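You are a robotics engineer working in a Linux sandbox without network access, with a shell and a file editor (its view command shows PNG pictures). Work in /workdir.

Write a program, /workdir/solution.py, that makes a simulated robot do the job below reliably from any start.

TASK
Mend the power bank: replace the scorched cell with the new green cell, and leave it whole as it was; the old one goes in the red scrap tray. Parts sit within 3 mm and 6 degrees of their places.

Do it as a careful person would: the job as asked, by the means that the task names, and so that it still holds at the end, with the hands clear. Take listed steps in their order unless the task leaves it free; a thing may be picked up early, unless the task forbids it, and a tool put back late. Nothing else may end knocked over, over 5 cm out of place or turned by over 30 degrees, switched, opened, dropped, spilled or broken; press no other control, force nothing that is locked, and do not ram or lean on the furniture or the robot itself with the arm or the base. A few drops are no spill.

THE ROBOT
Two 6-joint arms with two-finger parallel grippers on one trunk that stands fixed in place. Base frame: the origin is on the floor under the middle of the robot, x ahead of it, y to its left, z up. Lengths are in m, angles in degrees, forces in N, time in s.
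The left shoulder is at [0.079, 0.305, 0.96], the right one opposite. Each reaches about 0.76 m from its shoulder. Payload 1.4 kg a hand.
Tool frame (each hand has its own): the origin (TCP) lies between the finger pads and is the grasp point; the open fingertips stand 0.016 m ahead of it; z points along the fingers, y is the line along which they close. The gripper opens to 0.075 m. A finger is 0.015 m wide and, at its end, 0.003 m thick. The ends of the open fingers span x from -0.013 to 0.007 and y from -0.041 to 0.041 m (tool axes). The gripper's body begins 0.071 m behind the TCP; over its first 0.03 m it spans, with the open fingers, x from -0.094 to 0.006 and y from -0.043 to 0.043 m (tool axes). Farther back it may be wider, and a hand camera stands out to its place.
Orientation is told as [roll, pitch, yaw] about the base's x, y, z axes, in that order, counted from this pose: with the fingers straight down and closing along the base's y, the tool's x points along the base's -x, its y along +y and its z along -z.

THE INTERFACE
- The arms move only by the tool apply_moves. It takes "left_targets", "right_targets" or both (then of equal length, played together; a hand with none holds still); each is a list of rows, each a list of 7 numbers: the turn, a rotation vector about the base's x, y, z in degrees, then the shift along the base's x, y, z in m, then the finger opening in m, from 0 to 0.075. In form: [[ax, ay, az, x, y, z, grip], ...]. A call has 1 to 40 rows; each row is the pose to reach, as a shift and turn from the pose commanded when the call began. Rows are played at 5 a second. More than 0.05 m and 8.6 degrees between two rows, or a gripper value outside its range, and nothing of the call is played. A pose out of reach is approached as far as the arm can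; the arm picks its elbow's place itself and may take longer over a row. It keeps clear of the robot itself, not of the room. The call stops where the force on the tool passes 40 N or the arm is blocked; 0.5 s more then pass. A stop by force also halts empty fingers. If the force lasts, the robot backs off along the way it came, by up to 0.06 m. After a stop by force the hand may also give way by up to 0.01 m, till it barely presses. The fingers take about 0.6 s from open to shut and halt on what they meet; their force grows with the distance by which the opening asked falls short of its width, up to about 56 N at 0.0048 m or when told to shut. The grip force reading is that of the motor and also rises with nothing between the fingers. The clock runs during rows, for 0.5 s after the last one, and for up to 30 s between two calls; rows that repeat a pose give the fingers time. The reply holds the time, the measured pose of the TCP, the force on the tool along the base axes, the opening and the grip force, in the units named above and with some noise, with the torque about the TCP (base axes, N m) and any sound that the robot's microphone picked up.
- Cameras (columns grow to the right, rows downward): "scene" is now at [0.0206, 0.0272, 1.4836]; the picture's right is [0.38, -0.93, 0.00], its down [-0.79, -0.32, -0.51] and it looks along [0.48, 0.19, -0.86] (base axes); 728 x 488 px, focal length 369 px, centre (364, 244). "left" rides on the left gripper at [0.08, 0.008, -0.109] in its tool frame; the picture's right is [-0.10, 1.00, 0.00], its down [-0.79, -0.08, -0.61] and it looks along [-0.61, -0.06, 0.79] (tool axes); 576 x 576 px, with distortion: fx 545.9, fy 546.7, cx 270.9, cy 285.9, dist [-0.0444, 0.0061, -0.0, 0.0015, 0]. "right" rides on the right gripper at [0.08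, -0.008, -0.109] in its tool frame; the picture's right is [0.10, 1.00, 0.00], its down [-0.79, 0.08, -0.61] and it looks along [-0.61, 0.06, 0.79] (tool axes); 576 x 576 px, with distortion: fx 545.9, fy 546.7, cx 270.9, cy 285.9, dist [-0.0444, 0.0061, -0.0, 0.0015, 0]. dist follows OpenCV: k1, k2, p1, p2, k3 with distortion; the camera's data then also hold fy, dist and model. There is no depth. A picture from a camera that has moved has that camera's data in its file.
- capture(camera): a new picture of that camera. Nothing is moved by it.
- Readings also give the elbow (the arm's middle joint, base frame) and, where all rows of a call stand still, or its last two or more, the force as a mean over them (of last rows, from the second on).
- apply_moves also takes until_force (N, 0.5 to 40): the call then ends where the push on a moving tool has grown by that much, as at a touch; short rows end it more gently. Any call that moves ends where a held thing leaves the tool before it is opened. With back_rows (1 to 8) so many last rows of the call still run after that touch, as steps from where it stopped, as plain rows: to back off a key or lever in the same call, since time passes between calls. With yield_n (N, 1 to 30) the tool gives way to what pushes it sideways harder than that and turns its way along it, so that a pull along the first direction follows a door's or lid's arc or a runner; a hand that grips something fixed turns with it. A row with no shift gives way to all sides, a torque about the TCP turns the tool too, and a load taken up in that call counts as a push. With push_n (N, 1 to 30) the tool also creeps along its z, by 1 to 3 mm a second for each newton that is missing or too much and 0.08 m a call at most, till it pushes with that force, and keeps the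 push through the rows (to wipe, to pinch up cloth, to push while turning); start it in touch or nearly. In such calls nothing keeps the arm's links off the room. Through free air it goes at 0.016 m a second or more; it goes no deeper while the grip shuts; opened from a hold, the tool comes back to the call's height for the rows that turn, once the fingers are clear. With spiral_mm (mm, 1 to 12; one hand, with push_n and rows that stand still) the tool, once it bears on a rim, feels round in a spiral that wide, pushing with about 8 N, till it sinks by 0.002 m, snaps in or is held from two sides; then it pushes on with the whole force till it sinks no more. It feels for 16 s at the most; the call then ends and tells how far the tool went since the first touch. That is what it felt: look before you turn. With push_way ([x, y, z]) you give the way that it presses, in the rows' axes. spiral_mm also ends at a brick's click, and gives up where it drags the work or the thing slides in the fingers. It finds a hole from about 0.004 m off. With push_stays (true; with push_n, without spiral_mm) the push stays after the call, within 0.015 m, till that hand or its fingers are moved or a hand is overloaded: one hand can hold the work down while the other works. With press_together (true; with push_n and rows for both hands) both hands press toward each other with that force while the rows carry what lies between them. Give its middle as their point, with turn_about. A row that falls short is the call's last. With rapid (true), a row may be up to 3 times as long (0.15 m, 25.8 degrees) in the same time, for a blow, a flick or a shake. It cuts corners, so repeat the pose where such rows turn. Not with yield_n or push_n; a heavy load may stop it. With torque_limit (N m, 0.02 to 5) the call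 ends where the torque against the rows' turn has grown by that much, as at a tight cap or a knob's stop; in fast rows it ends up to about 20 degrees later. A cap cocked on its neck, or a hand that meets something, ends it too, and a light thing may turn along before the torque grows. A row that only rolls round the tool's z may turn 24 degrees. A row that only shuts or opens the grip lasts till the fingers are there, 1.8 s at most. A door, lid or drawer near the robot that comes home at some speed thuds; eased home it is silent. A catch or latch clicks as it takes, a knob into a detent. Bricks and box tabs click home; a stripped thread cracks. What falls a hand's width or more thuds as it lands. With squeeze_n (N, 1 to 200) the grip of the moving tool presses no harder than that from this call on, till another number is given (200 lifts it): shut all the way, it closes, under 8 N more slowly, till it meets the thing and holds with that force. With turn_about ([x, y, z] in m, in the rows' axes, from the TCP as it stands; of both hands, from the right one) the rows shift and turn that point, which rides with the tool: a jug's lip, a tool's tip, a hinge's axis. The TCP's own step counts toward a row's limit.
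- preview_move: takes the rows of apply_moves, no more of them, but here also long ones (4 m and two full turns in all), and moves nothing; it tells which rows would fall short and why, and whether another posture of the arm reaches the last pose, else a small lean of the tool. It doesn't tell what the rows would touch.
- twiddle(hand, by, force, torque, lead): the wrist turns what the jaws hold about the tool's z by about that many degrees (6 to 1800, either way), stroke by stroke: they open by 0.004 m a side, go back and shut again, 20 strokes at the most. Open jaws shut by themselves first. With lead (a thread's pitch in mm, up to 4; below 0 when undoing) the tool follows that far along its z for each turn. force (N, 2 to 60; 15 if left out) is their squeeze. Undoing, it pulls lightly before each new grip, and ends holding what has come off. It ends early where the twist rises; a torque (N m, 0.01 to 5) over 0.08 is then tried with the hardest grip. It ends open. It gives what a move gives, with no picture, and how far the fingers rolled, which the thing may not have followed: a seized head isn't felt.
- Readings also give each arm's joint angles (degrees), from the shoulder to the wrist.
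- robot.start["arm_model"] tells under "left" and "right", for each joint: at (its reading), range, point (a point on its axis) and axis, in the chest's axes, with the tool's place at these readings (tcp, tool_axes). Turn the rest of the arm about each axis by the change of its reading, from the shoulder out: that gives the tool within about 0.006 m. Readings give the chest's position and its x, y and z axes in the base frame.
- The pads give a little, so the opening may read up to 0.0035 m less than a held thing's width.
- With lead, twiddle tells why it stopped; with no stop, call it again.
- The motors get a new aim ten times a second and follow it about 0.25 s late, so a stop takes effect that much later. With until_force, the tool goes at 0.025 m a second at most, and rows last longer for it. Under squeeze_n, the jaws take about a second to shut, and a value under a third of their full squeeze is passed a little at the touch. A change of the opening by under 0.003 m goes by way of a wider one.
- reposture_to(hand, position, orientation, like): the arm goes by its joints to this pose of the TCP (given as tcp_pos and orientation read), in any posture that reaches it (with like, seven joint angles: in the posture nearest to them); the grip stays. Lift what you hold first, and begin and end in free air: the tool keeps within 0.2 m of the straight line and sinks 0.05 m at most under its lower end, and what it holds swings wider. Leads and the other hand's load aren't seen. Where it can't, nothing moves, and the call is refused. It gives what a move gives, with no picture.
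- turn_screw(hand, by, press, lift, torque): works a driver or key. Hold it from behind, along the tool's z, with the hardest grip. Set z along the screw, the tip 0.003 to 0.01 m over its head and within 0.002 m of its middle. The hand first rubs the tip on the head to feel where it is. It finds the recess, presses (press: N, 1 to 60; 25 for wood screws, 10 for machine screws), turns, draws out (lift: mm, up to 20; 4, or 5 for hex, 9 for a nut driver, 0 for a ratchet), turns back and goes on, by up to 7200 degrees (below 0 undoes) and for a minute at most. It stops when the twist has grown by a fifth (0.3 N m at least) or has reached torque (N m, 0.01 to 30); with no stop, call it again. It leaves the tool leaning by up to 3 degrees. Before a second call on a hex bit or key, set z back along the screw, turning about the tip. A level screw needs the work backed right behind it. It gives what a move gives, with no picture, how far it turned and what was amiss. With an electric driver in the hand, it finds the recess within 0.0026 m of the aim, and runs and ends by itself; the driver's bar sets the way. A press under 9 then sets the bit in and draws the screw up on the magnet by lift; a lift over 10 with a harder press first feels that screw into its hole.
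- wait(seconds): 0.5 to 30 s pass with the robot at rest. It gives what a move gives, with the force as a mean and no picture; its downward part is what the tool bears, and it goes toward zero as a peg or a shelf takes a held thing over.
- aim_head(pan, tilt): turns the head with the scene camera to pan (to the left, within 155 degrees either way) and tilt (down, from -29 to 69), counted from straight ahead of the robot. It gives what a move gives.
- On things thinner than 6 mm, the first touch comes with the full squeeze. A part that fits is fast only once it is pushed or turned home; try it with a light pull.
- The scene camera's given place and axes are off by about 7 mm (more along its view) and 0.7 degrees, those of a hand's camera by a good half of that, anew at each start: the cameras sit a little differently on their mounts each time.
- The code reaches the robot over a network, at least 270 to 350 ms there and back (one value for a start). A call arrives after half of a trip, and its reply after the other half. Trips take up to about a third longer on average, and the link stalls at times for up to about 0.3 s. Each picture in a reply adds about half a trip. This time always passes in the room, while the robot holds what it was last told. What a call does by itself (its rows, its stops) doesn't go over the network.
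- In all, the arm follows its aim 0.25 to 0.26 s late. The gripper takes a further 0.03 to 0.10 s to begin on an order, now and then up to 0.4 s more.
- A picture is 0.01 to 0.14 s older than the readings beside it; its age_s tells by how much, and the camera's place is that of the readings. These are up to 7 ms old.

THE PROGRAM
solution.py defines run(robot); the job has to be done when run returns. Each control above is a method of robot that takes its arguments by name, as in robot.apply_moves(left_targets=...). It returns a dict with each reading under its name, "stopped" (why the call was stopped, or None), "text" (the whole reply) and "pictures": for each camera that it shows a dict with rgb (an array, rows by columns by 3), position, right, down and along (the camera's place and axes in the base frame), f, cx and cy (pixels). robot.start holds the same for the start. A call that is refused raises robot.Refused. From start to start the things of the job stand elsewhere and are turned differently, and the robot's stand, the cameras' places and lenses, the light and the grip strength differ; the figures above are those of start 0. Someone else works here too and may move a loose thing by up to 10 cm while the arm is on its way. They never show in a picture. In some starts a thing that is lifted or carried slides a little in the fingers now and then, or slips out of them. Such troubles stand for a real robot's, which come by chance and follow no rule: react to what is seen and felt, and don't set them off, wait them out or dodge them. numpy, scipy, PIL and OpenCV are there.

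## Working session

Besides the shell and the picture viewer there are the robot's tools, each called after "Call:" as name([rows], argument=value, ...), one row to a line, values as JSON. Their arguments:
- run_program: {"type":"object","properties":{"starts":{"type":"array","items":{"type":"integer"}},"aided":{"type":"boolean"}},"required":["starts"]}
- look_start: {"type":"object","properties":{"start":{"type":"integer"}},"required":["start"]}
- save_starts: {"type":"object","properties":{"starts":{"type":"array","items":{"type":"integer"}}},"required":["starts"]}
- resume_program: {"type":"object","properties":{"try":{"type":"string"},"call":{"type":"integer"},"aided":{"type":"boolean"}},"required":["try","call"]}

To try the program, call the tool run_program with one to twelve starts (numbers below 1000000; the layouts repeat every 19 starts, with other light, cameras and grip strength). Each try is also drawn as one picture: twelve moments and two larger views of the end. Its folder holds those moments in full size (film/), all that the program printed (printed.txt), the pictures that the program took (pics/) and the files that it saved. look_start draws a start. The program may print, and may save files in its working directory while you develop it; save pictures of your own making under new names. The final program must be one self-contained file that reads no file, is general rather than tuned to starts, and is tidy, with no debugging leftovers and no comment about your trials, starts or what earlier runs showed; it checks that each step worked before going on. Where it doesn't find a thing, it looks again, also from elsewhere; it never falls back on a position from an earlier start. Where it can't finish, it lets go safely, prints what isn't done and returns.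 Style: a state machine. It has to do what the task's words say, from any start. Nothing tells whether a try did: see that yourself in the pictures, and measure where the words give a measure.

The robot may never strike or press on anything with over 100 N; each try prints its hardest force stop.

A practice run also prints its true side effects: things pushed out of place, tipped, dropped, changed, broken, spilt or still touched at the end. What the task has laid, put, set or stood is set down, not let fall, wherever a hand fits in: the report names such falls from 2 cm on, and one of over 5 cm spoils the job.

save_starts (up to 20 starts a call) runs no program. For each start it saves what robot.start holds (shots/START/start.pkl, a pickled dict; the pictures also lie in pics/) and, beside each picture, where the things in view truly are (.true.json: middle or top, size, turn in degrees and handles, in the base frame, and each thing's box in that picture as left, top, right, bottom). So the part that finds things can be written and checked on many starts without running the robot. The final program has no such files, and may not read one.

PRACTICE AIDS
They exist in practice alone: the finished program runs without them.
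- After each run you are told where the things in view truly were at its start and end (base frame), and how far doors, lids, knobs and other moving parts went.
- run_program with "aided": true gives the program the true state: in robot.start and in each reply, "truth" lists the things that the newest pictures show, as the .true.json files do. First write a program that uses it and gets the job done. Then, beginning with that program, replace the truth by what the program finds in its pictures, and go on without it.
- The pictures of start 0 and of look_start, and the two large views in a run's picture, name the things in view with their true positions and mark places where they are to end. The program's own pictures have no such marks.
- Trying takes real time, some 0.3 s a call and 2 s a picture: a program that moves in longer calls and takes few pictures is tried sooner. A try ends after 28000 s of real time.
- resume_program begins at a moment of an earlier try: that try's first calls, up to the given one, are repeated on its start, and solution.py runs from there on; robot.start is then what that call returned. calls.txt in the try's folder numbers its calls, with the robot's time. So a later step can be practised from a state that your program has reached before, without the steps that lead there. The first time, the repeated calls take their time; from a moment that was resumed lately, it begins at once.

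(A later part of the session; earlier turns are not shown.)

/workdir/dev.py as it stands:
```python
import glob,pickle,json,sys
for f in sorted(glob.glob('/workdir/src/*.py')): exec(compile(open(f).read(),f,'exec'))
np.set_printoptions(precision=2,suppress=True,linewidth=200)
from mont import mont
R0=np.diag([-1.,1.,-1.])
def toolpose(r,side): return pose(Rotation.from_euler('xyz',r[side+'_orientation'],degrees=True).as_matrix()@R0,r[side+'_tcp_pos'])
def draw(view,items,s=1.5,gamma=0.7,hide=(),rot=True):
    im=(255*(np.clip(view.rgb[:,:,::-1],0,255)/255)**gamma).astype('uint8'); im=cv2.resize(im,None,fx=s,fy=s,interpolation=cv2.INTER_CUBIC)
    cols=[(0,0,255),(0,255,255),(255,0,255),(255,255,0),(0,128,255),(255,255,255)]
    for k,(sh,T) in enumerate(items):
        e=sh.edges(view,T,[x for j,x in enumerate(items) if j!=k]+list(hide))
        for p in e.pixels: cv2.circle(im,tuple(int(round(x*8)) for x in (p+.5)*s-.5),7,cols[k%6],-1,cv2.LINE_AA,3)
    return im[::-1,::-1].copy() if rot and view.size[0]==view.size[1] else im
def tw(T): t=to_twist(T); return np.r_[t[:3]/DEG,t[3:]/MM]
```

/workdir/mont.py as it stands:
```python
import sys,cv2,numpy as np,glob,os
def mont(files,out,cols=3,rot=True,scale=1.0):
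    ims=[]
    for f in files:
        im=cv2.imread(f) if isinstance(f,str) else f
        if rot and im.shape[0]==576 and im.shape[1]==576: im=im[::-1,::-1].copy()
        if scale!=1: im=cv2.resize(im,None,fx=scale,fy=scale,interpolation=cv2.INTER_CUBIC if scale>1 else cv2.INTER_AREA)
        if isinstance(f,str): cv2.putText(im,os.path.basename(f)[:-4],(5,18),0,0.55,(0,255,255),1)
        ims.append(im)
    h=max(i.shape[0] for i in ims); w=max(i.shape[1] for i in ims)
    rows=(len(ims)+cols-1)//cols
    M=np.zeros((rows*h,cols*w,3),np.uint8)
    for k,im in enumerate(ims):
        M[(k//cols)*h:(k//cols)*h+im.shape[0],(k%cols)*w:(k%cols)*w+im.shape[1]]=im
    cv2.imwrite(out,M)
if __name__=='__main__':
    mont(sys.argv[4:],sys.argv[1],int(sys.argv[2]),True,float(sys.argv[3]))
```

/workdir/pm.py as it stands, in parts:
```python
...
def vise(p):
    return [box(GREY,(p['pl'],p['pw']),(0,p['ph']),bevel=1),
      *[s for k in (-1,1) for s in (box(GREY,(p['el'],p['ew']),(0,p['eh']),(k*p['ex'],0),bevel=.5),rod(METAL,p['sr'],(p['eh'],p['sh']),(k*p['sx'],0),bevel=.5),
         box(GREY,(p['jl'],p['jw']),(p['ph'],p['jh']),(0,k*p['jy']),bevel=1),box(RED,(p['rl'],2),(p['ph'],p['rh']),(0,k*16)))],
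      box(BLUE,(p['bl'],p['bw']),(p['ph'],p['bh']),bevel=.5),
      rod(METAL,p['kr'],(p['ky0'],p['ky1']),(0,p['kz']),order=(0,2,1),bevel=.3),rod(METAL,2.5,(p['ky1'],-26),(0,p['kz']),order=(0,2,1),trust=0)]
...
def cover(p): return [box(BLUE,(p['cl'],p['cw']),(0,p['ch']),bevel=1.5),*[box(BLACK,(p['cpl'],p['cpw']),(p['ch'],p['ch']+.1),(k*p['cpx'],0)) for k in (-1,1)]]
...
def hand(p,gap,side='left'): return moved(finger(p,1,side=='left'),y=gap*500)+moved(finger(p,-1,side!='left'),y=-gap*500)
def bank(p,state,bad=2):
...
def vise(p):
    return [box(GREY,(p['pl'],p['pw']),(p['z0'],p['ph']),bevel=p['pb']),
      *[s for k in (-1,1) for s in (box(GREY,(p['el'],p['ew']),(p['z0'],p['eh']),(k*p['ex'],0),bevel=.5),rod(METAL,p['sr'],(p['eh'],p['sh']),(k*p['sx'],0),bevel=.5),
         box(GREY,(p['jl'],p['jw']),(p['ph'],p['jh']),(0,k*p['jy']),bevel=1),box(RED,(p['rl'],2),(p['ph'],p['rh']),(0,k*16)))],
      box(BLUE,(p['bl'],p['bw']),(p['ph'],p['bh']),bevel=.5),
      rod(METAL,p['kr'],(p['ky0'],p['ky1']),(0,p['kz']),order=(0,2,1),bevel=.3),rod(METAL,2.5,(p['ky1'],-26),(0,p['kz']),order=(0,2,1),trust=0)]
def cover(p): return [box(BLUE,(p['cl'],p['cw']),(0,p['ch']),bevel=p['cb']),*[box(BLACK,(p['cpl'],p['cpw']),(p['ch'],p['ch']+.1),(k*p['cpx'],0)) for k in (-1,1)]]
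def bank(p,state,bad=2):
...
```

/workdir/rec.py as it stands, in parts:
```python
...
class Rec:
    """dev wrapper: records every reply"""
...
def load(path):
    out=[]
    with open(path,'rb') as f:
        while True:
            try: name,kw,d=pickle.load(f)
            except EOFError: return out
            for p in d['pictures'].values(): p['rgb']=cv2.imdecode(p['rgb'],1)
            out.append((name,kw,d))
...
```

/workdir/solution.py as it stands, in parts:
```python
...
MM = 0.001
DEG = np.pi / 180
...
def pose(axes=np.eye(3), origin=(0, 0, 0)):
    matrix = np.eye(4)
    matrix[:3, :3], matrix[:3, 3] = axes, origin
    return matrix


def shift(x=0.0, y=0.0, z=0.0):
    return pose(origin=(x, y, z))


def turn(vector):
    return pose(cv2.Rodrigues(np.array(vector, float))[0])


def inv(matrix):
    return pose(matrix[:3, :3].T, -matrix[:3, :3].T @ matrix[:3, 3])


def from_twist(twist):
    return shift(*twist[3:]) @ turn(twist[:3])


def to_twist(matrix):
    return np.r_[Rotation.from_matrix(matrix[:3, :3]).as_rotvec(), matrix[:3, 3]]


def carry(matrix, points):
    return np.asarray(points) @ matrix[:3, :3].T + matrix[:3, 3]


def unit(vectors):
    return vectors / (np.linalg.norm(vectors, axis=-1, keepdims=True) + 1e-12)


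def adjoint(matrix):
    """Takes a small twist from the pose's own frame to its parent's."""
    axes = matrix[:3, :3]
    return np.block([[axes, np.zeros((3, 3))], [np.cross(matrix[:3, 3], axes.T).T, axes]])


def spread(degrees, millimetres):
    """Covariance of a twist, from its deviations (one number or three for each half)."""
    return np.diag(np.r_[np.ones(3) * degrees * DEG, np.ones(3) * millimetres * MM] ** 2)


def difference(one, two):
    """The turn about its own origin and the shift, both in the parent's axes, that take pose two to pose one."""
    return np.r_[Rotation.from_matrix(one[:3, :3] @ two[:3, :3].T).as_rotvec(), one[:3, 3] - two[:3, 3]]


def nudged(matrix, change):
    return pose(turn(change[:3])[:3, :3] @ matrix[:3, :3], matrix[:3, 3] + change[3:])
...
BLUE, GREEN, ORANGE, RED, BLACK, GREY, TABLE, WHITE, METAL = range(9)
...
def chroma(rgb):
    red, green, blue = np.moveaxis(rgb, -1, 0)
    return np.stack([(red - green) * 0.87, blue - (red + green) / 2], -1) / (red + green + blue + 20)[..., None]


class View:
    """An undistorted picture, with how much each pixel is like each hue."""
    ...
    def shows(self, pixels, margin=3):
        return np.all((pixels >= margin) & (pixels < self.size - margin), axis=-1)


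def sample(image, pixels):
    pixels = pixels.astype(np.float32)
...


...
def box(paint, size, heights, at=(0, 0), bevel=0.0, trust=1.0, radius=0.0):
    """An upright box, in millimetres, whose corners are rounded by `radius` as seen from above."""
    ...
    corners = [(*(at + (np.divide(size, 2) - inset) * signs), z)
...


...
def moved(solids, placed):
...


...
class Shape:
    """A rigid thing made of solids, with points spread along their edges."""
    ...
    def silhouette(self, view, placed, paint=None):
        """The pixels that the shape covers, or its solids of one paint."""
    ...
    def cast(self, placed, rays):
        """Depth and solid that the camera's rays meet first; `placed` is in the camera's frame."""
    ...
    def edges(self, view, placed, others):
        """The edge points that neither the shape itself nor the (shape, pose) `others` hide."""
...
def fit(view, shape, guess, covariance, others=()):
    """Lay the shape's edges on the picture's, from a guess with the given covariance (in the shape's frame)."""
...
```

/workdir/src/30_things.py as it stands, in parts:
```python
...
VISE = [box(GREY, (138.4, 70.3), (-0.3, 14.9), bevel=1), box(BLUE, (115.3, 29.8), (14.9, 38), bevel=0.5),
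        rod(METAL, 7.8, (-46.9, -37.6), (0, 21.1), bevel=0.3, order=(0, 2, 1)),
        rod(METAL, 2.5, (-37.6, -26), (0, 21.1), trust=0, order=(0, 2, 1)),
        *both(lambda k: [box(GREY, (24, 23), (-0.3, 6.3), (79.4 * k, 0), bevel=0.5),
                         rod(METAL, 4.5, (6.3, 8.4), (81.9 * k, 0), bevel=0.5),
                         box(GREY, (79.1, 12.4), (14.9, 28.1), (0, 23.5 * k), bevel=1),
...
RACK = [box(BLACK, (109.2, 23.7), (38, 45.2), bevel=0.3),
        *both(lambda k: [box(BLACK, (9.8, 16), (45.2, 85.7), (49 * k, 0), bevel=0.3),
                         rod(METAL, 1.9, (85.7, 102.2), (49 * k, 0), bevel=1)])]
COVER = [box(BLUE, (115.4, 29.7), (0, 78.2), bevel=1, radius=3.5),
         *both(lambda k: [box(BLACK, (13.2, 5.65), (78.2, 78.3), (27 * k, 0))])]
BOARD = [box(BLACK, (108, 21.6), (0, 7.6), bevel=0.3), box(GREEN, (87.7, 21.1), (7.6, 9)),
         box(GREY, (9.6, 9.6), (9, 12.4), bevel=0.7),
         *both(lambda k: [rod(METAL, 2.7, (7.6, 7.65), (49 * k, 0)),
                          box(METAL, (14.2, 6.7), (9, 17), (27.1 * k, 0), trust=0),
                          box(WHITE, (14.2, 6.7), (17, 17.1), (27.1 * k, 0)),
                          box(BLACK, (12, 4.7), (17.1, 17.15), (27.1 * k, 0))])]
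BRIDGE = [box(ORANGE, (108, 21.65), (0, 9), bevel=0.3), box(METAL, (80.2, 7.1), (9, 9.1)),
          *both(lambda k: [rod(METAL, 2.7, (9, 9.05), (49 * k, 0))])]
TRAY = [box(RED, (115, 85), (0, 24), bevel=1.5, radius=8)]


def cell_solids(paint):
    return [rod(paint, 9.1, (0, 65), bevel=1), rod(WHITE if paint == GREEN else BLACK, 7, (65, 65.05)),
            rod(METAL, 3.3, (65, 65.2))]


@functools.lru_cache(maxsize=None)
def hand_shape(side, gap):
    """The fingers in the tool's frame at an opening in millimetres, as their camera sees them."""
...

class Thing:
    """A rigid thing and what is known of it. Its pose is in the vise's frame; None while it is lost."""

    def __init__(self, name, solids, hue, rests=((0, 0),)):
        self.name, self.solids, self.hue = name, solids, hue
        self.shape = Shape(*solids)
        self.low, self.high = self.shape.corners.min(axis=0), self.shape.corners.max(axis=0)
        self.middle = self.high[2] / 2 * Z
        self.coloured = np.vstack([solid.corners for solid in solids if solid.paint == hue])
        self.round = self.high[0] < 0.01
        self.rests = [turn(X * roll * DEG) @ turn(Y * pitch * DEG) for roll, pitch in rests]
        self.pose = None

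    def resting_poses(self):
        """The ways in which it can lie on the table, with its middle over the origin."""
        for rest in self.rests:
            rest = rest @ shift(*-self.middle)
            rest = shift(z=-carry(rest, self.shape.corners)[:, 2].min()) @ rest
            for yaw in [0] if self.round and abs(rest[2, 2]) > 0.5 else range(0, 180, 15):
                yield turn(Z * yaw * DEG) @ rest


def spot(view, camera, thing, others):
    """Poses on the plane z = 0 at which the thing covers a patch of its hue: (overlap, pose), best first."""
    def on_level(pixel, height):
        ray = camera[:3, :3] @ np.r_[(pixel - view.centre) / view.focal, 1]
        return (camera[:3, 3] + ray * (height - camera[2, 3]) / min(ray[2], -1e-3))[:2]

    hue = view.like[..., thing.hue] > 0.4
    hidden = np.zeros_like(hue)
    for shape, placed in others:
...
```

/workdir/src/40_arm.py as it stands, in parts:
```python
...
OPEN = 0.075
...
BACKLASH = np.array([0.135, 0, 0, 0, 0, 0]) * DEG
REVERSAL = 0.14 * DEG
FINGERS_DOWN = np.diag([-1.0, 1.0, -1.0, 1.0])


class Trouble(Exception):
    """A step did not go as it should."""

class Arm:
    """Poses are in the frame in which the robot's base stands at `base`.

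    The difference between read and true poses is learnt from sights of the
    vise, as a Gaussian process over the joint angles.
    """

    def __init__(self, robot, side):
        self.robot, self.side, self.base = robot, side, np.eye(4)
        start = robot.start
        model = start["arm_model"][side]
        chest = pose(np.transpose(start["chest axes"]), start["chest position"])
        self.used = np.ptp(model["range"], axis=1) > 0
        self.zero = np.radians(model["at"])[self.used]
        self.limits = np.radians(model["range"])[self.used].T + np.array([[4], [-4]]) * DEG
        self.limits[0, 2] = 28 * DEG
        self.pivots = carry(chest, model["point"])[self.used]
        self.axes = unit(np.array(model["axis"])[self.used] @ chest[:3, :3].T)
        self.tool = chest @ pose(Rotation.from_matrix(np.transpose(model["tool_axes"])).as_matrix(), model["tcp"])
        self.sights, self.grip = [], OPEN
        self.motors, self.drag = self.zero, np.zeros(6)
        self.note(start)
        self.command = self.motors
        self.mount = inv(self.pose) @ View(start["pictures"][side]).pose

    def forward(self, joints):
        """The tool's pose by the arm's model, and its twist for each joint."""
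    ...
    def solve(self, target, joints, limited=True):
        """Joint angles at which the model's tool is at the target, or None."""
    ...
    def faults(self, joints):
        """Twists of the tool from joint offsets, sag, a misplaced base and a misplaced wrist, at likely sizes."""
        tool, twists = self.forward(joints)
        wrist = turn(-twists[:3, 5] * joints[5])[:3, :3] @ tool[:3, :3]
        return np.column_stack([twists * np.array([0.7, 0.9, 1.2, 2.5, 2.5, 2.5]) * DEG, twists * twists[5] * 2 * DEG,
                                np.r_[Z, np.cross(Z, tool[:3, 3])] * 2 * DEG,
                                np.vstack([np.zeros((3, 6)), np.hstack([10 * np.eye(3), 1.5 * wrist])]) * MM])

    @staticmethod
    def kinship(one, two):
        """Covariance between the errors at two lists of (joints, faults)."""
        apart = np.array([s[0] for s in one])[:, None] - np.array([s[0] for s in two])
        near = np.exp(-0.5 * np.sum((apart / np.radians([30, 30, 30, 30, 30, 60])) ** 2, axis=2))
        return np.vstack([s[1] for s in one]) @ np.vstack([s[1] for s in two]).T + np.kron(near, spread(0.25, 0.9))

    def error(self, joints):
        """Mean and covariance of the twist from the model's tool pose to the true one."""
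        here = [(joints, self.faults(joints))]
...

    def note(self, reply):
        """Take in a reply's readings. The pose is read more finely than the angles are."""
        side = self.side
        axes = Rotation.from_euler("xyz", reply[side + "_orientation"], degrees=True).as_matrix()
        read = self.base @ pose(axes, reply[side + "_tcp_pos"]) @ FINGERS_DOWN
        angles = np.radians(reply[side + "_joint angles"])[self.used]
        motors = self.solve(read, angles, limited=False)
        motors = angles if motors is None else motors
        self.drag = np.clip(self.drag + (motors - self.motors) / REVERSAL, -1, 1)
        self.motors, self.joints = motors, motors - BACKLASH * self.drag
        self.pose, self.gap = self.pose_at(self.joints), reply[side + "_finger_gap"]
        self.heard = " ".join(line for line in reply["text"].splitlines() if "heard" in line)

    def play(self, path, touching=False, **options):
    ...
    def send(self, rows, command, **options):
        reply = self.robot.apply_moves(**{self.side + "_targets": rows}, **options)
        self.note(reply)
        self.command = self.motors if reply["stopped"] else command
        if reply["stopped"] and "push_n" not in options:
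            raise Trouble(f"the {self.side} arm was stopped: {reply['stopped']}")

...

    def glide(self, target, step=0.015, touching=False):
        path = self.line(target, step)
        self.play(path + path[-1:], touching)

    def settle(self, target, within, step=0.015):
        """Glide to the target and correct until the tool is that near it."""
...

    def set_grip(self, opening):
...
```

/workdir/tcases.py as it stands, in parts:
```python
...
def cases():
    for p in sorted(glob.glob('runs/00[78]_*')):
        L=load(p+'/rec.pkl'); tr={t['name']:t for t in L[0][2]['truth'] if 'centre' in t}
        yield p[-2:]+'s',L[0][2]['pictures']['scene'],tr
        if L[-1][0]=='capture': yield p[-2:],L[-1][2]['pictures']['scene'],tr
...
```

View /workdir/v/m.png

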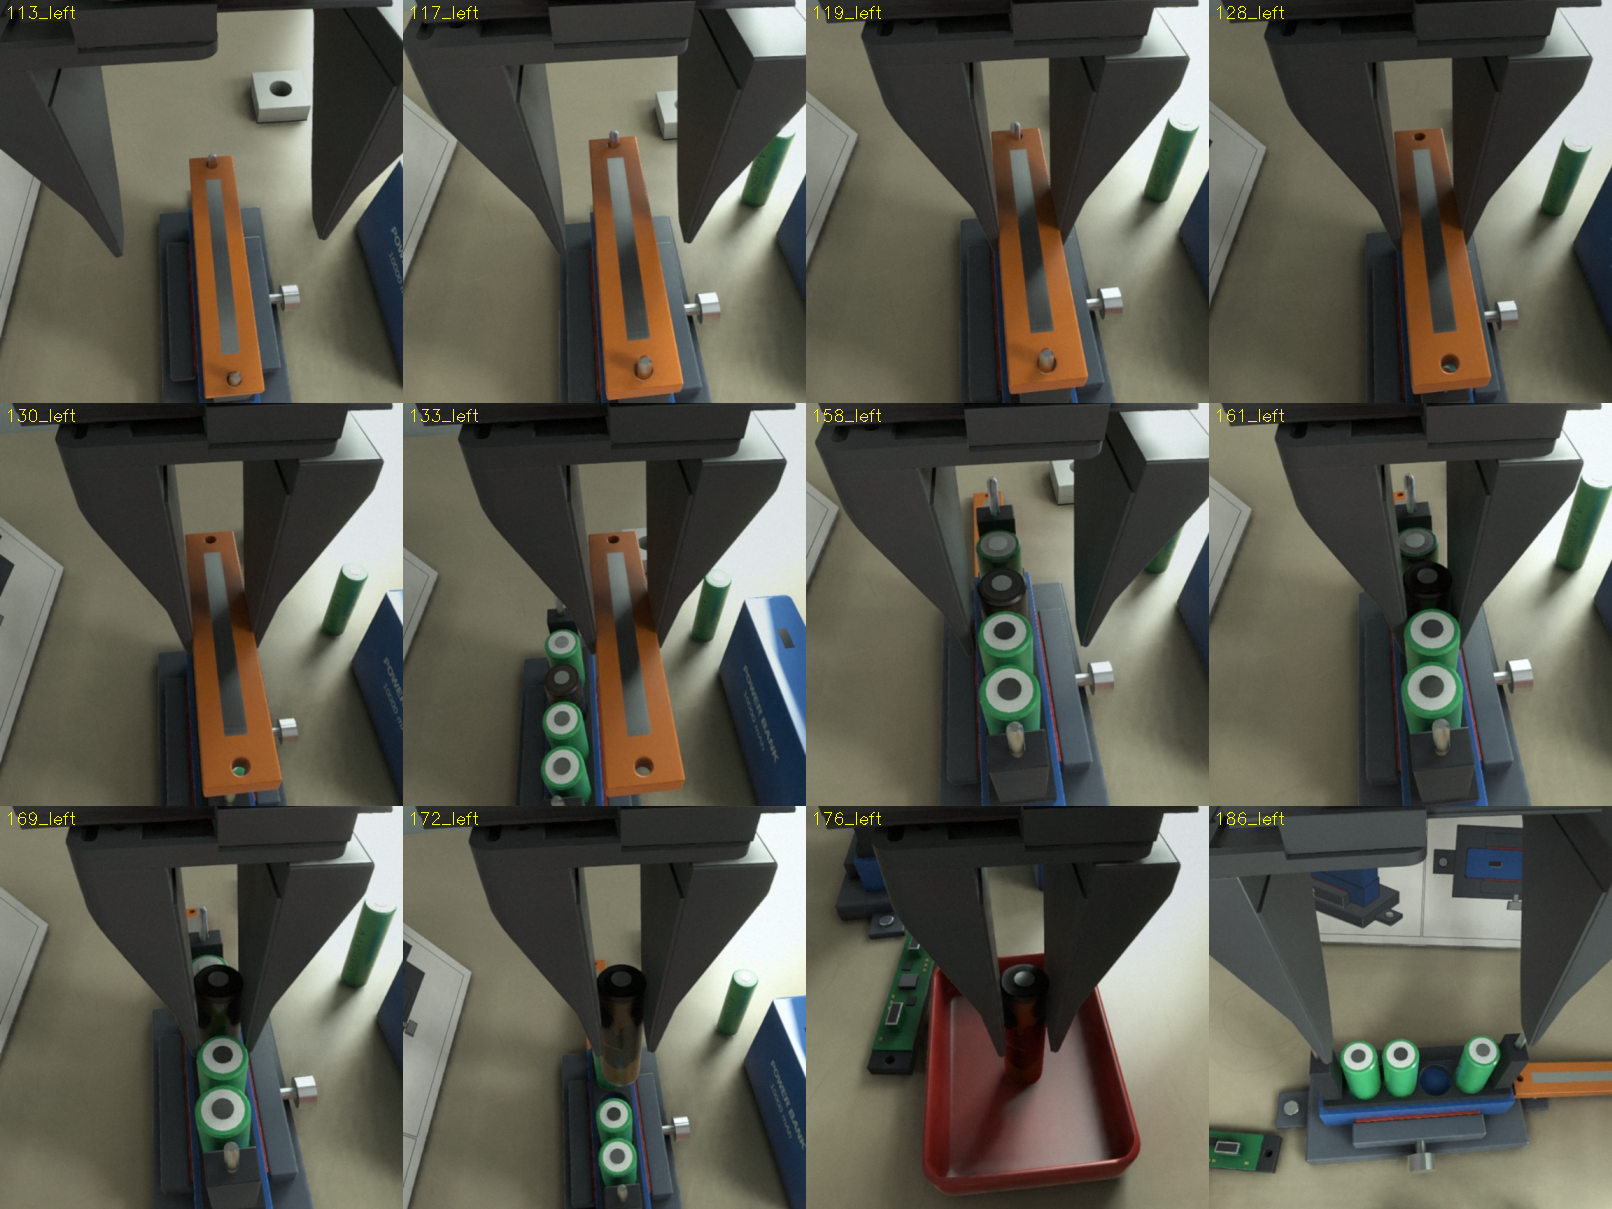

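```bash
cd /workdir && python - <<'E'
from rec import *
L=load('runs/007_start19/rec.pkl')
for n,kw,d in L:
    print(n,[k for k in d.keys()])
d=L[0][2]
print(d['arm_model']['left']['range'])
print({k:v for k,v in d['pictures']['left'].items() if k!='rgb'})
print(d['left_tcp_pos'],d['left_orientation'],d['left_joint angles'],d['chest axes'],d['head pan, tilt'])
print(d['truth'][:3])
print(L[1][2]['text'])
E
grep -n "go t" runs/004_start0/printed.txt | cut -c1-170 | sed -n 1,24p
```

```text
start ['stopped', 'text', 'clock', 'left_tcp_pos', 'left_orientation', 'left_ft_force', 'left_ft_torque', 'left_finger_gap', 'left_grip_force', 'left_joint angles', 'left_elbow', 'right_tcp_pos', 'right_orientation', 'right_ft_force', 'right_ft_torque', 'right_finger_gap', 'right_grip_force', 'right_joint angles', 'right_elbow', 'chest position', 'chest axes', 'head pan, tilt', 'truth', 'pictures', 'arm_model']
apply_moves ['stopped', 'text', 'clock', 'left_tcp_pos', 'left_orientation', 'left_ft_force', 'left_ft_torque', 'left_finger_gap', 'left_grip_force', 'left_joint angles', 'left_elbow', 'right_tcp_pos', 'right_orientation', 'right_ft_force', 'right_ft_torque', 'right_finger_gap', 'right_grip_force', 'right_joint angles', 'right_elbow', "left joints allow a turn about the tool's z of", 'chest position', 'chest axes', 'head pan, tilt', 'truth', 'pictures']
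[[-148.0, 173.0], [-88.0, 118.0], [0.0, 0.0], [2.0, 175.0], [-88.0, 88.0], [2.0, 178.0], [-118.0, 118.0]]
{'position': array([0.2291, 0.3505, 1.1094]), 'right': array([9.560e-02, 9.954e-01, 7.000e-04]), 'down': array([ 0.7888, -0.0761,  0.6099]), 'along': array([ 0.6072, -0.0578, -0.7925]), 'f': 545.9, 'cx': 270.9, 'cy': 285.9, 'fy': 546.7, 'dist': array([-0.0444,  0.0061, -0.    ,  0.0015,  0.    ]), 'model': 'radial', 'age_s': 0.122}
[0.3088, 0.3435, 1.001] [0.1, 0.2, 0.0] [-8.4, 5.5, 0.0, 94.2, 80.6, 90.1, -8.4] [[1.0, -0.0002, 0.0], [0.0002, 1.0, 0.0], [0.0, 0.0, 1.0]] [38.9, 46.9]
[{'name': 'new green cell', 'centre': [0.456, 0.149, 0.763], 'size': [0.018, 0.018, 0.065], 'yaw': -107.0, 'tilt': 0, 'foot_top_z': [0.73, 0.795]}, {'name': 'blue cover', 'centre': [0.467, 0.283, 0.807], 'size': [0.116, 0.03, 0.078], 'yaw': -45.0, 'tilt': 0, 'foot_top_z': [0.768, 0.846]}, {'name': 'red scrap tray', 'top': [0.269, 0.368, 0.734], 'size': [0.106, 0.076], 'yaw': -45.0}]
clock: 3.1
left_tcp_pos: [0.2191, 0.4698, 1.0091]
left_orientation: [-0.1, -7.9, 45.3]
left_ft_force: [0.1, -1.2, 0.2]
left_ft_torque: [-0.01, 0.0, 0.03]
left_finger_gap: 0.0751
left_grip_force: 0.1
left_joint angles: [-46.7, -5.9, 0.0, 102.7, 75.4, 89.7, -1.4]
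left_elbow: [0.055, 0.2949, 1.2231]
right_tcp_pos: [0.272, 0.0036, 0.9988]
right_orientation: [0.2, 0.2, 0.2]
right_ft_force: [-0.4, 0.6, -0.4]
right_ft_torque: [0.0, -0.02, 0.02]
right_finger_gap: 0.0751
right_grip_force: 0.2
right_joint angles: [49.7, 29.5, 0.0, 63.1, 87.5, 89.7, 49.6]
right_elbow: [0.1571, -0.1861, 1.1899]
left joints allow a turn about the tool's z of: [120.0, -130.0]
chest position: [-0.0002, -0.0002, 0.9599]
chest axes: [[1.0, 0.0, 0.0], [0.0, 1.0, 0.0], [0.0, 0.0, 1.0]]
head pan, tilt: [38.9, 46.9]
1:go t 59.8 cmd [0.3536 0.3677 0.87  ] p [0.3546, 0.3673, 0.8692] o [0.1, 0.4, -45.1] F [-2.2, 1.1, -1.2] gap 0.0398 0.0 stop None []
2:go t 61.4 cmd [0.3536 0.3677 0.765 ] p [0.3558, 0.3679, 0.7757] o [0.4, -0.2, -45.0] F [-5.0, 0.5, 11.8] gap 0.0215 0.0 stop None []
3:go t 62.7 cmd [0.3536 0.3677 0.735 ] p [0.3536, 0.3683, 0.7762] o [0.1, -0.4, -44.8] F [-1.5, -0.1, 1.0] gap 0.0215 0.1 stop stopped in row 3 (left hand): the force on 
5:go t 64.8 cmd [0.3536 0.3677 0.87  ] p [0.3508, 0.3675, 0.8664] o [-0.3, 0.7, -45.0] F [-3.3, -0.7, -1.0] gap 0.0445 0.0 stop None []
6:go t 66.7 cmd [0.4667 0.2828 0.87  ] p [0.4665, 0.2838, 0.871] o [0.0, 0.2, -45.3] F [-4.7, 1.1, -0.8] gap 0.0445 0.0 stop None []
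7:go t 69.5 cmd [0.4667 0.2828 0.84  ] p [0.4667, 0.2821, 0.8434] o [0.0, 0.1, -45.3] F [-0.6, 0.7, 0.7] gap 0.0445 0.1 stop None []
9:go t 72.0 cmd [0.4667 0.2828 0.84  ] p [0.4664, 0.2828, 0.8426] o [0.1, 0.3, -45.3] F [2.1, -0.6, 1.3] gap 0.0211 25.5 stop None []
11:go t 73.5 cmd [0.4667 0.2828 0.843 ] p [0.4663, 0.2828, 0.8428] o [0.1, 0.3, -45.3] F [1.7, -0.3, -0.6] gap 0.0211 25.9 stop None []
12:go t 74.5 cmd [0.4667 0.2828 0.846 ] p [0.4661, 0.2828, 0.8429] o [0.0, 0.4, -45.3] F [0.7, 0.7, -2.6] gap 0.0211 25.9 stop None []
13:go t 75.5 cmd [0.4667 0.2828 0.849 ] p [0.4659, 0.2831, 0.844] o [-0.1, 0.5, -45.3] F [-0.2, 0.9, -0.6] gap 0.0211 26.3 stop None ['heard: pop']
14:go t 76.5 cmd [0.4667 0.2828 0.852 ] p [0.4656, 0.2826, 0.8475] o [-0.1, 0.5, -45.3] F [0.4, 0.3, 0.1] gap 0.0211 25.7 stop None []
15:go t 77.5 cmd [0.4667 0.2828 0.855 ] p [0.4652, 0.2827, 0.8505] o [-0.2, 0.7, -45.3] F [0.0, 0.9, -1.3] gap 0.0211 25.7 stop None []
16:go t 78.5 cmd [0.4667 0.2828 0.858 ] p [0.4649, 0.2832, 0.8535] o [-0.3, 0.7, -45.3] F [-0.3, 0.1, 0.3] gap 0.0211 25.9 stop None []
17:go t 79.6 cmd [0.4667 0.2828 0.861 ] p [0.4647, 0.2827, 0.856] o [-0.3, 0.7, -45.3] F [3.2, -0.1, -0.8] gap 0.0211 25.9 stop None []
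19:go t 81.5 cmd [0.4667 0.2828 0.885 ] p [0.4647, 0.2825, 0.8803] o [-0.3, 0.8, -45.4] F [-4.1, 0.0, -1.2] gap 0.0211 26.1 stop None []
21:go t 83.0 cmd [0.4455 0.2616 0.885 ] p [0.4457, 0.2608, 0.8825] o [-0.1, 0.4, -45.4] F [5.1, -0.6, -0.9] gap 0.0211 25.9 stop None []
23:go t 85.2 cmd [0.3536 0.3677 0.885 ] p [0.3534, 0.3679, 0.8844] o [0.1, 0.6, -45.2] F [2.2, -0.6, -0.7] gap 0.0211 25.7 stop None []
24:go t 87.1 cmd [0.3536 0.3677 0.765 ] p [0.3519, 0.3685, 0.7735] o [0.5, 0.3, -45.0] F [-1.4, -0.1, 4.2] gap 0.0211 25.6 stop None []
26:go t 88.9 cmd [0.3536 0.3677 0.735 ] p [0.3516, 0.3682, 0.7698] o [0.4, 0.4, -44.9] F [-0.9, 1.5, -0.1] gap 0.0211 26.2 stop stopped in row 2 (left hand): the force on
28:go t 90.6 cmd [0.3516 0.3682 0.7698] p [0.3518, 0.3674, 0.7705] o [0.1, 0.6, -45.2] F [-0.1, -0.7, 0.5] gap 0.0452 0.0 stop None []
29:go t 91.9 cmd [0.3536 0.3677 0.8   ] p [0.3526, 0.3673, 0.7979] o [-0.3, 0.4, -45.1] F [-2.5, 0.0, 0.1] gap 0.0452 0.1 stop None []
30:go t 93.1 cmd [0.3536 0.3677 0.8   ] p [0.3542, 0.3664, 0.7997] o [-0.5, 0.3, -45.2] F [-1.7, 0.1, -0.1] gap 0.0749 0.0 stop None []
32:go t 96.3 cmd [0.3536 0.3677 0.79  ] p [0.3566, 0.3666, 0.7905] o [-0.3, -0.2, 19.5] F [2.0, 0.8, -0.7] gap 0.0749 0.0 stop None []
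34:go t 98.4 cmd [0.3536 0.3677 0.9   ] p [0.3533, 0.3649, 0.8976] o [-0.3, 0.4, 19.5] F [-1.3, 0.0, -1.0] gap 0.0749 0.1 stop None []
```

```bash
cd /workdir && python - <<'E'
import re
s=open('src/30_things.py').read()
s=s.replace('''TRAY = [box(RED, (115, 85), (0, 24), bevel=1.5, radius=8)]
''','''TRAY = [box(RED, (115, 85), (0, 24), bevel=1.5, radius=8)]
TRAY_FLOOR = 4 * MM
SOCKETS = (-31.5, -10.5, 10.5, 31.5)
ARM_PLATE = [box(BLACK, (240, 850), (860, 895), (50, 0))]
HAND_BODY = [box(BLACK, (100, 96), (-101, -62), (-44, 0)), box(BLACK, (40, 50), (-135, -95), (85, 0)),
             box(BLACK, (60, 30), (-135, -105), (35, 0)), box(BLACK, (64, 64), (-200, -101), (-44.5, 0)),
             box(BLACK, (100, 100), (-280, -200), (-44.5, 0))]
''')
s=s.replace('''class Thing:
    """A rigid''','''def skin(solids, spacing=12 * MM):
    """Points all over the solids' faces."""
    points = [corner for solid in solids for corner in solid.corners]
    for solid in solids:
        for triangle in solid.corners[ConvexHull(solid.corners).simplices]:
            count = int(np.ptp(triangle, axis=0).max() / spacing) + 1
            points += [(i, j, count - i - j) @ triangle / count for i in range(count + 1) for j in range(count + 1 - i)]
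    points = np.array(points)
    return points[np.unique((points / spacing * 2).round(), axis=0, return_index=True)[1]]


@functools.lru_cache(maxsize=None)
def hand_skin(gap):
    """Points on the hand, and the room that each needs: the farther from the fingertips, the more."""
    points = skin([*hand_shape("left", gap).solids[1:], *HAND_BODY])
    return points, np.interp(-points[:, 2], (0, 0.06, 0.28), (0, 3 * MM, 10 * MM))


class Thing:
    """A rigid''')
s=s.replace('''        self.pose = None

    def resting_poses''','''        self.skin, self.pose = skin(solids), None

    def distance(self, points):
        """How far points are from the box round the thing; below zero inside it."""
        beyond = np.abs(carry(inv(self.pose), points) - (self.low + self.high) / 2) - (self.high - self.low) / 2
        return np.linalg.norm(np.maximum(beyond, 0), axis=-1) + np.minimum(beyond.max(axis=-1), 0)

    def resting_poses''')
s=s.replace('''def spot(view''','''class Part(Thing):
    """A part of the power bank, with its seat there.

    It is guided up to `guided` above its seat and can move sideways from
    `free` on. The fingertips reach down to `bite` above its underside.
    """

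    def __init__(self, name, solids, hue, rests, seat, guided, free, bite, snaps=False):
        super().__init__(name, solids, hue, rests)
        self.seat, self.snaps = shift(*np.multiply(seat, MM)), snaps
        self.guided, self.free, self.bite = guided * MM, free * MM, bite * MM
        self.pose, self.seated = self.seat, True


def cell(name, paint, socket):
    return Part(name, cell_solids(paint), paint, ((0, 0), (0, 90)), (socket, 0, 20.6), guided=24.6, free=65, bite=47)


def spot(view''')
open('src/30_things.py','w').write(s)

s=open('src/40_arm.py').read()
s=s.replace('''        chest = pose(np.transpose(start["chest axes"]), start["chest position"])''','''        chest = pose(Rotation.from_matrix(np.transpose(start["chest axes"])).as_matrix(), start["chest position"])''')
s=s.replace('''        self.sights, self.grip = [], OPEN
''','''        self.sights, self.grip, self.load, self.hold = [], OPEN, None, None
''')
s=s.replace('''        self.mount = inv(self.pose) @ View(start["pictures"][side]).pose
''','''        self.mount = self.given_mount = inv(self.pose) @ View(start["pictures"][side]).pose
        self.mount_errors = []
''')
a=s.index('    @staticmethod\n    def kinship'); b=s.index('    def note(self')
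s=s[:a]+'''    def kinship(self, joints, others):
        """Covariance between the error at these joint angles and the errors of the sights."""
        apart = (joints - [other.joints for other in others]) / np.radians([30, 30, 30, 30, 30, 60])
        near = np.exp(-0.5 * np.sum(apart ** 2, axis=1))
        return self.faults(joints) @ np.vstack([other.faults for other in others]).T + np.kron(near, UNMODELLED)

    def error(self, joints):
        """The likeliest change from the model's tool pose to the true one."""
        return self.kinship(joints, self.sights) @ self.weights if self.sights else np.zeros(6)

    def doubt(self, placed):
        """Covariance, in the frame of `placed`, of where it seems to be from the hand."""
        faults = self.faults(self.joints)
        covariance = faults @ faults.T + UNMODELLED + spread(0.1, 0.3)
        if self.sights:
            shared = self.kinship(self.joints, self.sights)
            covariance -= shared @ self.precision @ shared.T
        change = adjoint(inv(placed) @ shift(*self.pose[:3, 3]))
        return change @ covariance @ change.T

    def learn(self, camera, covariance):
        """Add a measured pose of the hand's camera; older ones count for less and less."""
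        self.sights = [sight._replace(noise=sight.noise + spread(0.02, 0.08)) for sight in self.sights]
        self.sights.append(Sight(self.joints, self.faults(self.joints), camera, covariance + spread(0.05, 0.15)))
        del self.sights[8:-50]
        self.precision = np.linalg.inv(np.vstack([self.kinship(sight.joints, self.sights) for sight in self.sights])
                                       + block_diag(*[sight.noise for sight in self.sights]))
        if self.mount_errors:
            self.mount = from_twist(np.median(self.mount_errors, axis=0)) @ self.given_mount
        self.weights = self.precision @ np.concatenate(
            [difference(sight.camera @ inv(self.mount), self.forward(sight.joints)[0]) for sight in self.sights])
        self.update_pose()

    def pose_at(self, joints):
        return nudged(self.forward(joints)[0], self.error(joints))

    def update_pose(self):
        self.pose = self.pose_at(self.joints)
        if self.load:
            self.load.pose = self.pose @ self.hold

    def joints_for(self, target, joints=np.radians([0, 20, 100, 45, 90, 0]), rounds=3):
        """Joint angles that truly put the tool at the target, or None if it is out of reach."""
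        for _ in range(rounds):
            joints = self.solve(nudged(target, -self.error(joints)), joints)
            if joints is None:
                break
        return joints

'''+s[b:]
s=s.replace('''        self.pose, self.gap = self.pose_at(self.joints), reply[side + "_finger_gap"]
        self.heard = " ".join(line for line in reply["text"].splitlines() if "heard" in line)
''','''        self.gap = reply[side + "_finger_gap"]
        self.heard += "".join(line for line in reply["text"].splitlines() if "heard" in line)
        self.update_pose()
''')
s=s.replace('''        self.motors, self.drag = self.zero, np.zeros(6)
''','''        self.motors, self.drag, self.heard = self.zero, np.zeros(6), ""
''')
s=s.replace('''REVERSAL = 0.14 * DEG
''','''REVERSAL = 0.14 * DEG
UNMODELLED = spread(0.25, 0.9)
''')
s=s.replace('''class Arm:
''','''class Sight(NamedTuple):
    """Where a hand's camera was seen to be at some joint angles."""
    joints: np.ndarray
    faults: np.ndarray
    camera: np.ndarray
    noise: np.ndarray


class Arm:
''')
s=s.replace('''        self.command = self.motors if reply["stopped"] else command
''','''        self.command = self.motors if reply["stopped"] else command
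        trace("move", self, reply, len(rows))
''')
s=s.replace('''    def glide(self''','''    def sweep(self, corners, step):
        """Joint angles on the way that turns all joints evenly from each of the postures to the next."""
        path = []
        for start, end in zip(corners, corners[1:]):
            speeds = [(self.forward(joints)[1] @ (end - start)).reshape(2, 3) for joints in np.linspace(start, end, 3)]
            count = int((np.linalg.norm(speeds, axis=2) / (6 * DEG, step)).max()) + 2
            path += list(np.linspace(start, end, count))
        return path

    def glide(self''')
open('src/40_arm.py','w').write(s)
E
cat > src/50_bench.py <<'E'
# ---------------------------------------------------------------------------
# The bench: where everything is, as the cameras tell it
# ---------------------------------------------------------------------------

TABLE_HEIGHT = 0.73
GOOD_MATCH = 0.5
GRID_STEP, GRID_HALF = 4 * MM, 125
GRID = np.dstack([*np.mgrid[-GRID_HALF:GRID_HALF, -GRID_HALF:GRID_HALF], np.zeros((2 * GRID_HALF,) * 2)]) * GRID_STEP
FLAT_RESTS = ((0, 0), (180, 0), (90, 0), (-90, 0))


def grid_index(points):
    index = np.clip(np.round(points[..., :2] / GRID_STEP).astype(int) + GRID_HALF, 0, 2 * GRID_HALF - 1)
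    return index[..., 0], index[..., 1]


def depth_within(mask):
    """For each square of the grid, how far it is from the nearest one outside the mask."""
    return cv2.distanceTransform(np.uint8(mask), cv2.DIST_L2, 5) * GRID_STEP


def level_spread(placed, degrees, millimetres):
    """Covariance, in its own frame, of a thing that may have turned and shifted that much on the table."""
    change = adjoint(pose(placed[:3, :3].T))
    return change @ spread((0.3, 0.3, degrees), (millimetres, millimetres, 0.5)) @ change.T


class Look(NamedTuple):
    """A picture, its camera's pose, the robot's parts in it, and the doubt about a pose seen in it."""
    view: View
    camera: np.ndarray
    own: list
    doubt: object


class Bench:
    """All poses are in the vise's frame, whose y points away from the robot."""

    def __init__(self, robot):
        self.robot = robot
        self.arms = [Arm(robot, side) for side in ("left", "right")]
        self.vise, self.rack = Thing("vise", VISE, BLUE), Thing("rack", RACK, BLACK)
        self.vise.pose = self.rack.pose = np.eye(4)
        self.plate, self.tray = Thing("plate of the arms", ARM_PLATE, BLACK), Thing("scrap tray", TRAY, RED)
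        self.cover = Part("cover", COVER, BLUE, ((0, 0), (90, 0), (-90, 0)), (0, 0, 38),
                          guided=66, free=74, bite=50, snaps=True)
        self.board = Part("charging board", BOARD, GREEN, FLAT_RESTS, (0, 0, 94.7),
                          guided=7.5, free=7.5, bite=2, snaps=True)
        self.bridge = Part("contact bridge", BRIDGE, ORANGE, FLAT_RESTS, (0, 0, 85.7), guided=16.5, free=16.5, bite=2)
        self.cells = [cell("cell", GREEN, socket) for socket in SOCKETS]
        self.old, self.new = cell("scorched cell", BLACK, 0), cell("new cell", GREEN, 0)
        self.old.pose, self.new.pose, self.new.seated = None, None, False
        self.bare, self.heights = np.ones(GRID.shape[:2], bool), np.zeros(GRID.shape[:2])

    def things(self, *but):
        """The things whose places are known."""
        every = [self.vise, self.rack, self.plate, self.tray, self.cover, self.board, self.bridge,
                 self.old, self.new, *self.cells]
        return [thing for thing in every if thing.pose is not None and thing not in but]

    def around(self, look, *but):
        return look.own + [(thing.shape, inv(look.camera) @ thing.pose) for thing in self.things(*but)]

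    def picture(self, camera):
        return View(self.robot.capture(camera=camera)["pictures"][camera])

    def find_bank(self, view):
        """Set up the vise's frame from a picture of the head's that shows the closed bank."""
        camera = shift(z=-TABLE_HEIGHT) @ view.pose
        whole = Thing("power bank", VISE + moved(COVER, self.cover.seat), BLUE)
        for overlap, placed in spot(view, camera, whole, [])[:3]:
            if placed[:2, 1] @ placed[:2, 3] < 0:
                placed = placed @ turn(Z * np.pi)
            found = fit(view, whole.shape, inv(camera) @ placed, spread((0.1, 0.1, 8), (6, 6, 1)))
            trace("note", "bank", overlap, found.match)
            if overlap > 0.55 and found.match > 0.6:
                self.plate.pose = inv(view.pose @ found.pose)
                for arm in self.arms:
                    arm.base = self.plate.pose
                    arm.update_pose()
                return True
        return False

    def fit_vise(self, look):
        """Fit the vise together with what is snapped fast to it."""
        fast = (self.vise, self.rack, *(part for part in (self.board, self.cover) if part.seated))
        return fit(look.view, joined(fast), inv(look.camera), 2 * look.doubt(np.eye(4)), self.around(look, *fast))

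    def look_from_head(self, point=(0, -0.04, 0)):
        way = carry(inv(self.plate.pose), point) - self.robot.start["pictures"]["scene"]["position"] * Z
        self.robot.aim_head(pan=float(np.arctan2(way[1], way[0]) / DEG),
                            tilt=float(min(np.arcsin(-unit(way)[2]) / DEG + 2, 68)))
        view = self.picture("scene")
        look = Look(view, self.plate.pose @ view.pose, [], lambda placed: spread((0.4, 0.4, 1), 4))
        found = self.fit_vise(look)
        trace("note", "head vise", found.match, found.support)
        if found.match > GOOD_MATCH:
            look = Look(view, inv(found.pose), [], lambda placed: spread(0.3, 1))
        return look

    def look_from_hand(self, arm):
        """Take a picture, and learn from it how the camera sits on the hand and where the hand is."""
        view, fingers = self.picture(arm.side), hand_shape(arm.side, round(arm.gap / MM * 2) / 2)
        if not arm.load and len(arm.mount_errors) < 9:
            found = fit(view, fingers, inv(arm.given_mount), spread(0.4, 3))
            trace("note", "mount", found.match, tw(inv(arm.given_mount @ found.pose)))
            if found.match > GOOD_MATCH:
                arm.mount_errors.append(to_twist(inv(arm.given_mount @ found.pose)))
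        look = Look(view, arm.pose @ arm.mount, [(fingers, inv(arm.mount))], arm.doubt)
        if arm.load:
            self.measure_hold(look, arm)
        found = self.fit_vise(look)
        trace("vise", self, arm, look, found)
        if found.match > GOOD_MATCH and found.support > 25:
            covariance = np.linalg.inv(found.information + np.linalg.inv(spread(10, 50)))
            change = adjoint(shift(*-arm.pose[:3, 3]))
            arm.learn(inv(found.pose @ from_twist(covariance @ found.gradient)), 3 * change @ covariance @ change.T)
        return look._replace(camera=arm.pose @ arm.mount)

    def measure_hold(self, look, arm):
        """Find how the load sits between the fingers, where it may have slid and turned."""
        part, others = arm.load, self.around(look, arm.load)
        change = adjoint(inv(arm.hold) @ shift(z=10 * MM))
        near, wide = (fit(look.view, part.shape, inv(arm.mount) @ arm.hold, change @ play @ change.T, others)
                      for play in (spread(0.7, 0.7), spread((1.5, 8, 1.5), (4, 0.7, 4))))
        found = wide if wide.match > near.match + 0.04 else near
        trace("hold", self, arm, look, near, wide)
        if found.match > 0.35:
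            arm.hold = arm.mount @ found.pose
            arm.update_pose()

    def hue_share(self, look, thing, placed, hue):
        """How much of what shows of the thing's coloured body, at a pose in the camera's frame, has the hue."""
        rows, columns = np.nonzero(thing.shape.silhouette(look.view, placed, thing.hue))
        every = len(rows) // 1500 + 1
        rows, columns = rows[::every], columns[::every]
        rays = np.column_stack([(np.column_stack([columns, rows]) - look.view.centre) / look.view.focal,
                                np.ones(len(rows))])
        depth, solid = thing.shape.cast(placed, rays)
        shown = (depth < 9) & (thing.shape.paints[solid] == thing.hue)
        for shape, where in self.around(look, thing):
            shown &= shape.cast(where, rays)[0] > depth
        return look.view.like[rows[shown], columns[shown], hue].sum() / (shown.sum() + 5)

    def measure(self, look, thing, guess, covariance):
        """Fit the thing near the guess; if it is there, take that as its pose."""
        found = fit(look.view, thing.shape, inv(look.camera) @ guess, covariance + look.doubt(guess),
                    self.around(look, thing))
        there = found.match > GOOD_MATCH and (thing.hue == BLACK or self.hue_share(look, thing, found.pose, thing.hue) > 0.3)
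        trace("measure", self, thing, look, guess, found, there)
        if there:
            thing.pose = look.camera @ found.pose
        return there

    def discover(self, look, thing):
        """Look for the thing anywhere on the table."""
        off_table = depth_within(~self.bare)
        places = [placed for _, placed in spot(look.view, look.camera, thing, self.around(look, thing))
                  if off_table[grid_index(carry(placed, thing.skin))].min() < 0.03]
        return any(self.measure(look, thing, placed, level_spread(placed, 8, 4)) for placed in places[:3])

    def map_table(self, look):
        """Find the bare table top: what is smooth, of one tint and joined to the ground round the vise."""
        smooth = cv2.GaussianBlur(look.view.rgb, (0, 0), 1.2)
        rough = np.sqrt(np.sum(np.square(np.gradient(np.log(smooth + 15), axis=(0, 1))), axis=(0, 3)))
        pixels = look.view.pixels(carry(inv(look.camera), GRID))
        ring = (np.abs(np.linalg.norm(GRID / (0.12, 0.08, 1), axis=2) - 1) < 0.05) & look.view.shows(pixels)
        columns, rows = pixels[ring].astype(int).T
        tint = chroma(smooth)
        even = (rough < 0.05) & (np.linalg.norm(tint - np.median(tint[rows, columns], axis=0), axis=2) < 0.06)
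        _, labels = cv2.connectedComponents(cv2.morphologyEx(np.uint8(even), cv2.MORPH_OPEN, np.ones((5, 5))),
                                            connectivity=4)
        bare = np.isin(labels, labels[rows, columns]) & (labels > 0)
        self.bare = (sample(np.float32(bare), pixels) > 0.5) & look.view.shows(pixels)

    def map_heights(self, look):
        """Take whatever is neither bare nor a known thing to be in the way: low near the robot, tall beyond the vise."""
        known = np.max([shape.silhouette(look.view, placed) for shape, placed in self.around(look)], axis=0)
        known = sample(cv2.dilate(known, np.ones((13, 13))), look.view.pixels(carry(inv(look.camera), GRID))) > 0
        depth = depth_within(~self.bare & ~known)
        tall = (GRID[..., 1] > 0.06) | (np.abs(GRID[..., 0]) > 0.42)
        self.heights = np.minimum(np.interp(depth, (0.006, 0.012, 0.12), (0, 0.04, 0.27)), np.where(tall, 1, 0.05))

    def find_scorched(self, look):
        """The socket's cell that alone is not green is the scorched one."""
        shares = [self.hue_share(look, one, inv(look.camera) @ one.pose, GREEN) for one in self.cells]
        worst, second = np.argsort(shares)[:2]
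        trace("note", "green shares", np.array(shares))
        if shares[worst] > 0.5 * shares[second] or shares[second] < 0.2:
            return False
        self.old.pose = self.old.seat = self.new.seat = self.cells.pop(worst).seat
        return True

    def clearance(self, points, *but):
        """How far each point is from everything but the table."""
        heights = self.heights[grid_index(points)]
        return np.min([thing.distance(points) for thing in self.things(*but)]
                      + [np.where(heights > 0, points[..., 2] - heights, 1)], axis=0)


@functools.lru_cache(maxsize=None)
def joined(things):
    return Shape(*[solid for thing in things for solid in moved(thing.solids, getattr(thing, "seat", thing.pose))])
E
cat > src/55_planner.py <<'E'
# ---------------------------------------------------------------------------
# Choosing grasps, places and ways
# ---------------------------------------------------------------------------

MARGIN = 18 * MM
PITCH_COSTS = {15: 0, 25: 1, 5: 1.5, 35: 2.5, 45: 4}
BACK_OFF = unit(np.array([0.3, 0, -1]))


class Plan(NamedTuple):
    """Which arm takes the part, the part's pose in the tool's frame, and where it goes."""
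    arm: Arm
    hold: np.ndarray
    width: float
    goal: np.ndarray

    @property
    def opening(self):
        return self.width + 22 * MM


def pointing(heading, pitch):
    """The tool's turn with the camera behind and the fingers leaning forward from straight down."""
    return turn(Z * heading * DEG) @ turn(-Y * pitch * DEG) @ FINGERS_DOWN


def backed(tool, distance):
    """The tool drawn back so that what was between the fingers stays in its camera's view."""
    return tool @ shift(*BACK_OFF * distance)


class Planner:
    def __init__(self, bench):
        self.bench = bench

    def room(self, tool, opening, *but):
        points, needs = hand_skin(round(opening / MM))
        points = carry(tool, points)
        return (np.minimum(self.bench.clearance(points, *but), np.where(needs > 0, points[:, 2], 1)) - needs).min()

    def strain(self, arm, tools, opening, *but):
        """A cost for getting near things and joint limits at the tool poses; infinite if one can't be taken."""
        postures = []
        for tool in tools:
            postures.append(arm.joints_for(tool, *postures[-1:], rounds=1))
            if postures[-1] is None:
                return np.inf
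        room = min(self.room(tool, opening, *but) for tool in tools)
        slack = np.abs(np.array(postures)[:, None] - arm.limits).min() / (12 * DEG)
        return np.inf if room < 0 else 12 * max(1 - room / MARGIN, 0) ** 2 + 5 * max(1 - slack, 0) ** 2

    def grasps(self, part):
        """(cost, the part's pose, its pose in the tool's frame, its width) for ways to take it from above."""
        for spin in range(0, 180, 15) if part.round and not part.seated else [0]:
            for heading, (pitch, cost) in itertools.product((0, 180), PITCH_COSTS.items()):
                tip = part.bite + 7 * MM * abs(np.sin((pitch + 4) * DEG))
                tool = shift(z=tip) @ pointing(heading, pitch) @ shift(1 * MM, 0, -15.5 * MM)
                yield cost, part.pose @ turn(Z * spin * DEG), inv(tool), part.high[1] - part.low[1]

    def parking_places(self, part):
        """(cost, pose) of places on the bare table, with room around them for the hand."""
        bench, tall = self.bench, part.high[2] > 0.03
        wanted = {bench.new: 0.09 if tall else 0.06, bench.tray: 0.06 if tall else 0.035}
        crowding = np.max([1 - depth_within(bench.bare) / 0.04] + [
            1 - thing.distance(GRID + 0.01 * Z) / wanted.get(thing, 0.07 if tall else 0.035)
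            for thing in bench.things(part)], axis=0)
        places = []
        for heading in (0, 30, -30, 60, -60, 90, -90):
            footprint = np.zeros((41, 41), np.uint8)
            corners = carry(turn(Z * heading * DEG), part.shape.corners)[:, 1::-1] / GRID_STEP + 20
            worst = cv2.dilate(crowding, cv2.fillConvexPoly(footprint, cv2.convexHull(np.int32(corners.round())), 1))
            costs = 10 * np.maximum(worst, 0) ** 2 + 8 * np.linalg.norm(GRID, axis=2) + abs(heading) / 30
            costs[worst > 0.7] = np.inf
            for _ in range(30):
                best = np.unravel_index(costs.argmin(), costs.shape)
                places.append((costs[best], shift(*GRID[best]) @ turn(Z * heading * DEG)))
                costs[np.linalg.norm(GRID - GRID[best], axis=2) < 0.022] = np.inf
        return places

    def tray_places(self):
        return [(abs(along) * 50, self.bench.tray.pose @ shift(along, 0, TRAY_FLOOR) @ turn(Z * heading * DEG))
                for along in (0, -0.02, 0.02) for heading in range(0, 360, 20)]

    def plan(self, part, places, rise):
        """The cheapest way to take the part and lower it from `rise` above one of the (cost, pose) places."""
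        lift = shift(z=(part.free if part.seated else 0) + 0.02)
        picks, best = [], (np.inf, None)
        for arm, (cost, placed, hold, width) in itertools.product(self.bench.arms, list(self.grasps(part))):
            plan, tool = Plan(arm, hold, width, None), placed @ inv(hold)
            cost += 3 * (not arm.sights) + self.strain(arm, [tool, lift @ tool, backed(tool, 0.05)], plan.opening, part)
            picks.append((cost, placed, plan))
        for pick_cost, placed, plan in sorted(picks, key=lambda pick: pick[0]):
            for place_cost, goal in sorted(places, key=lambda place: place[0]):
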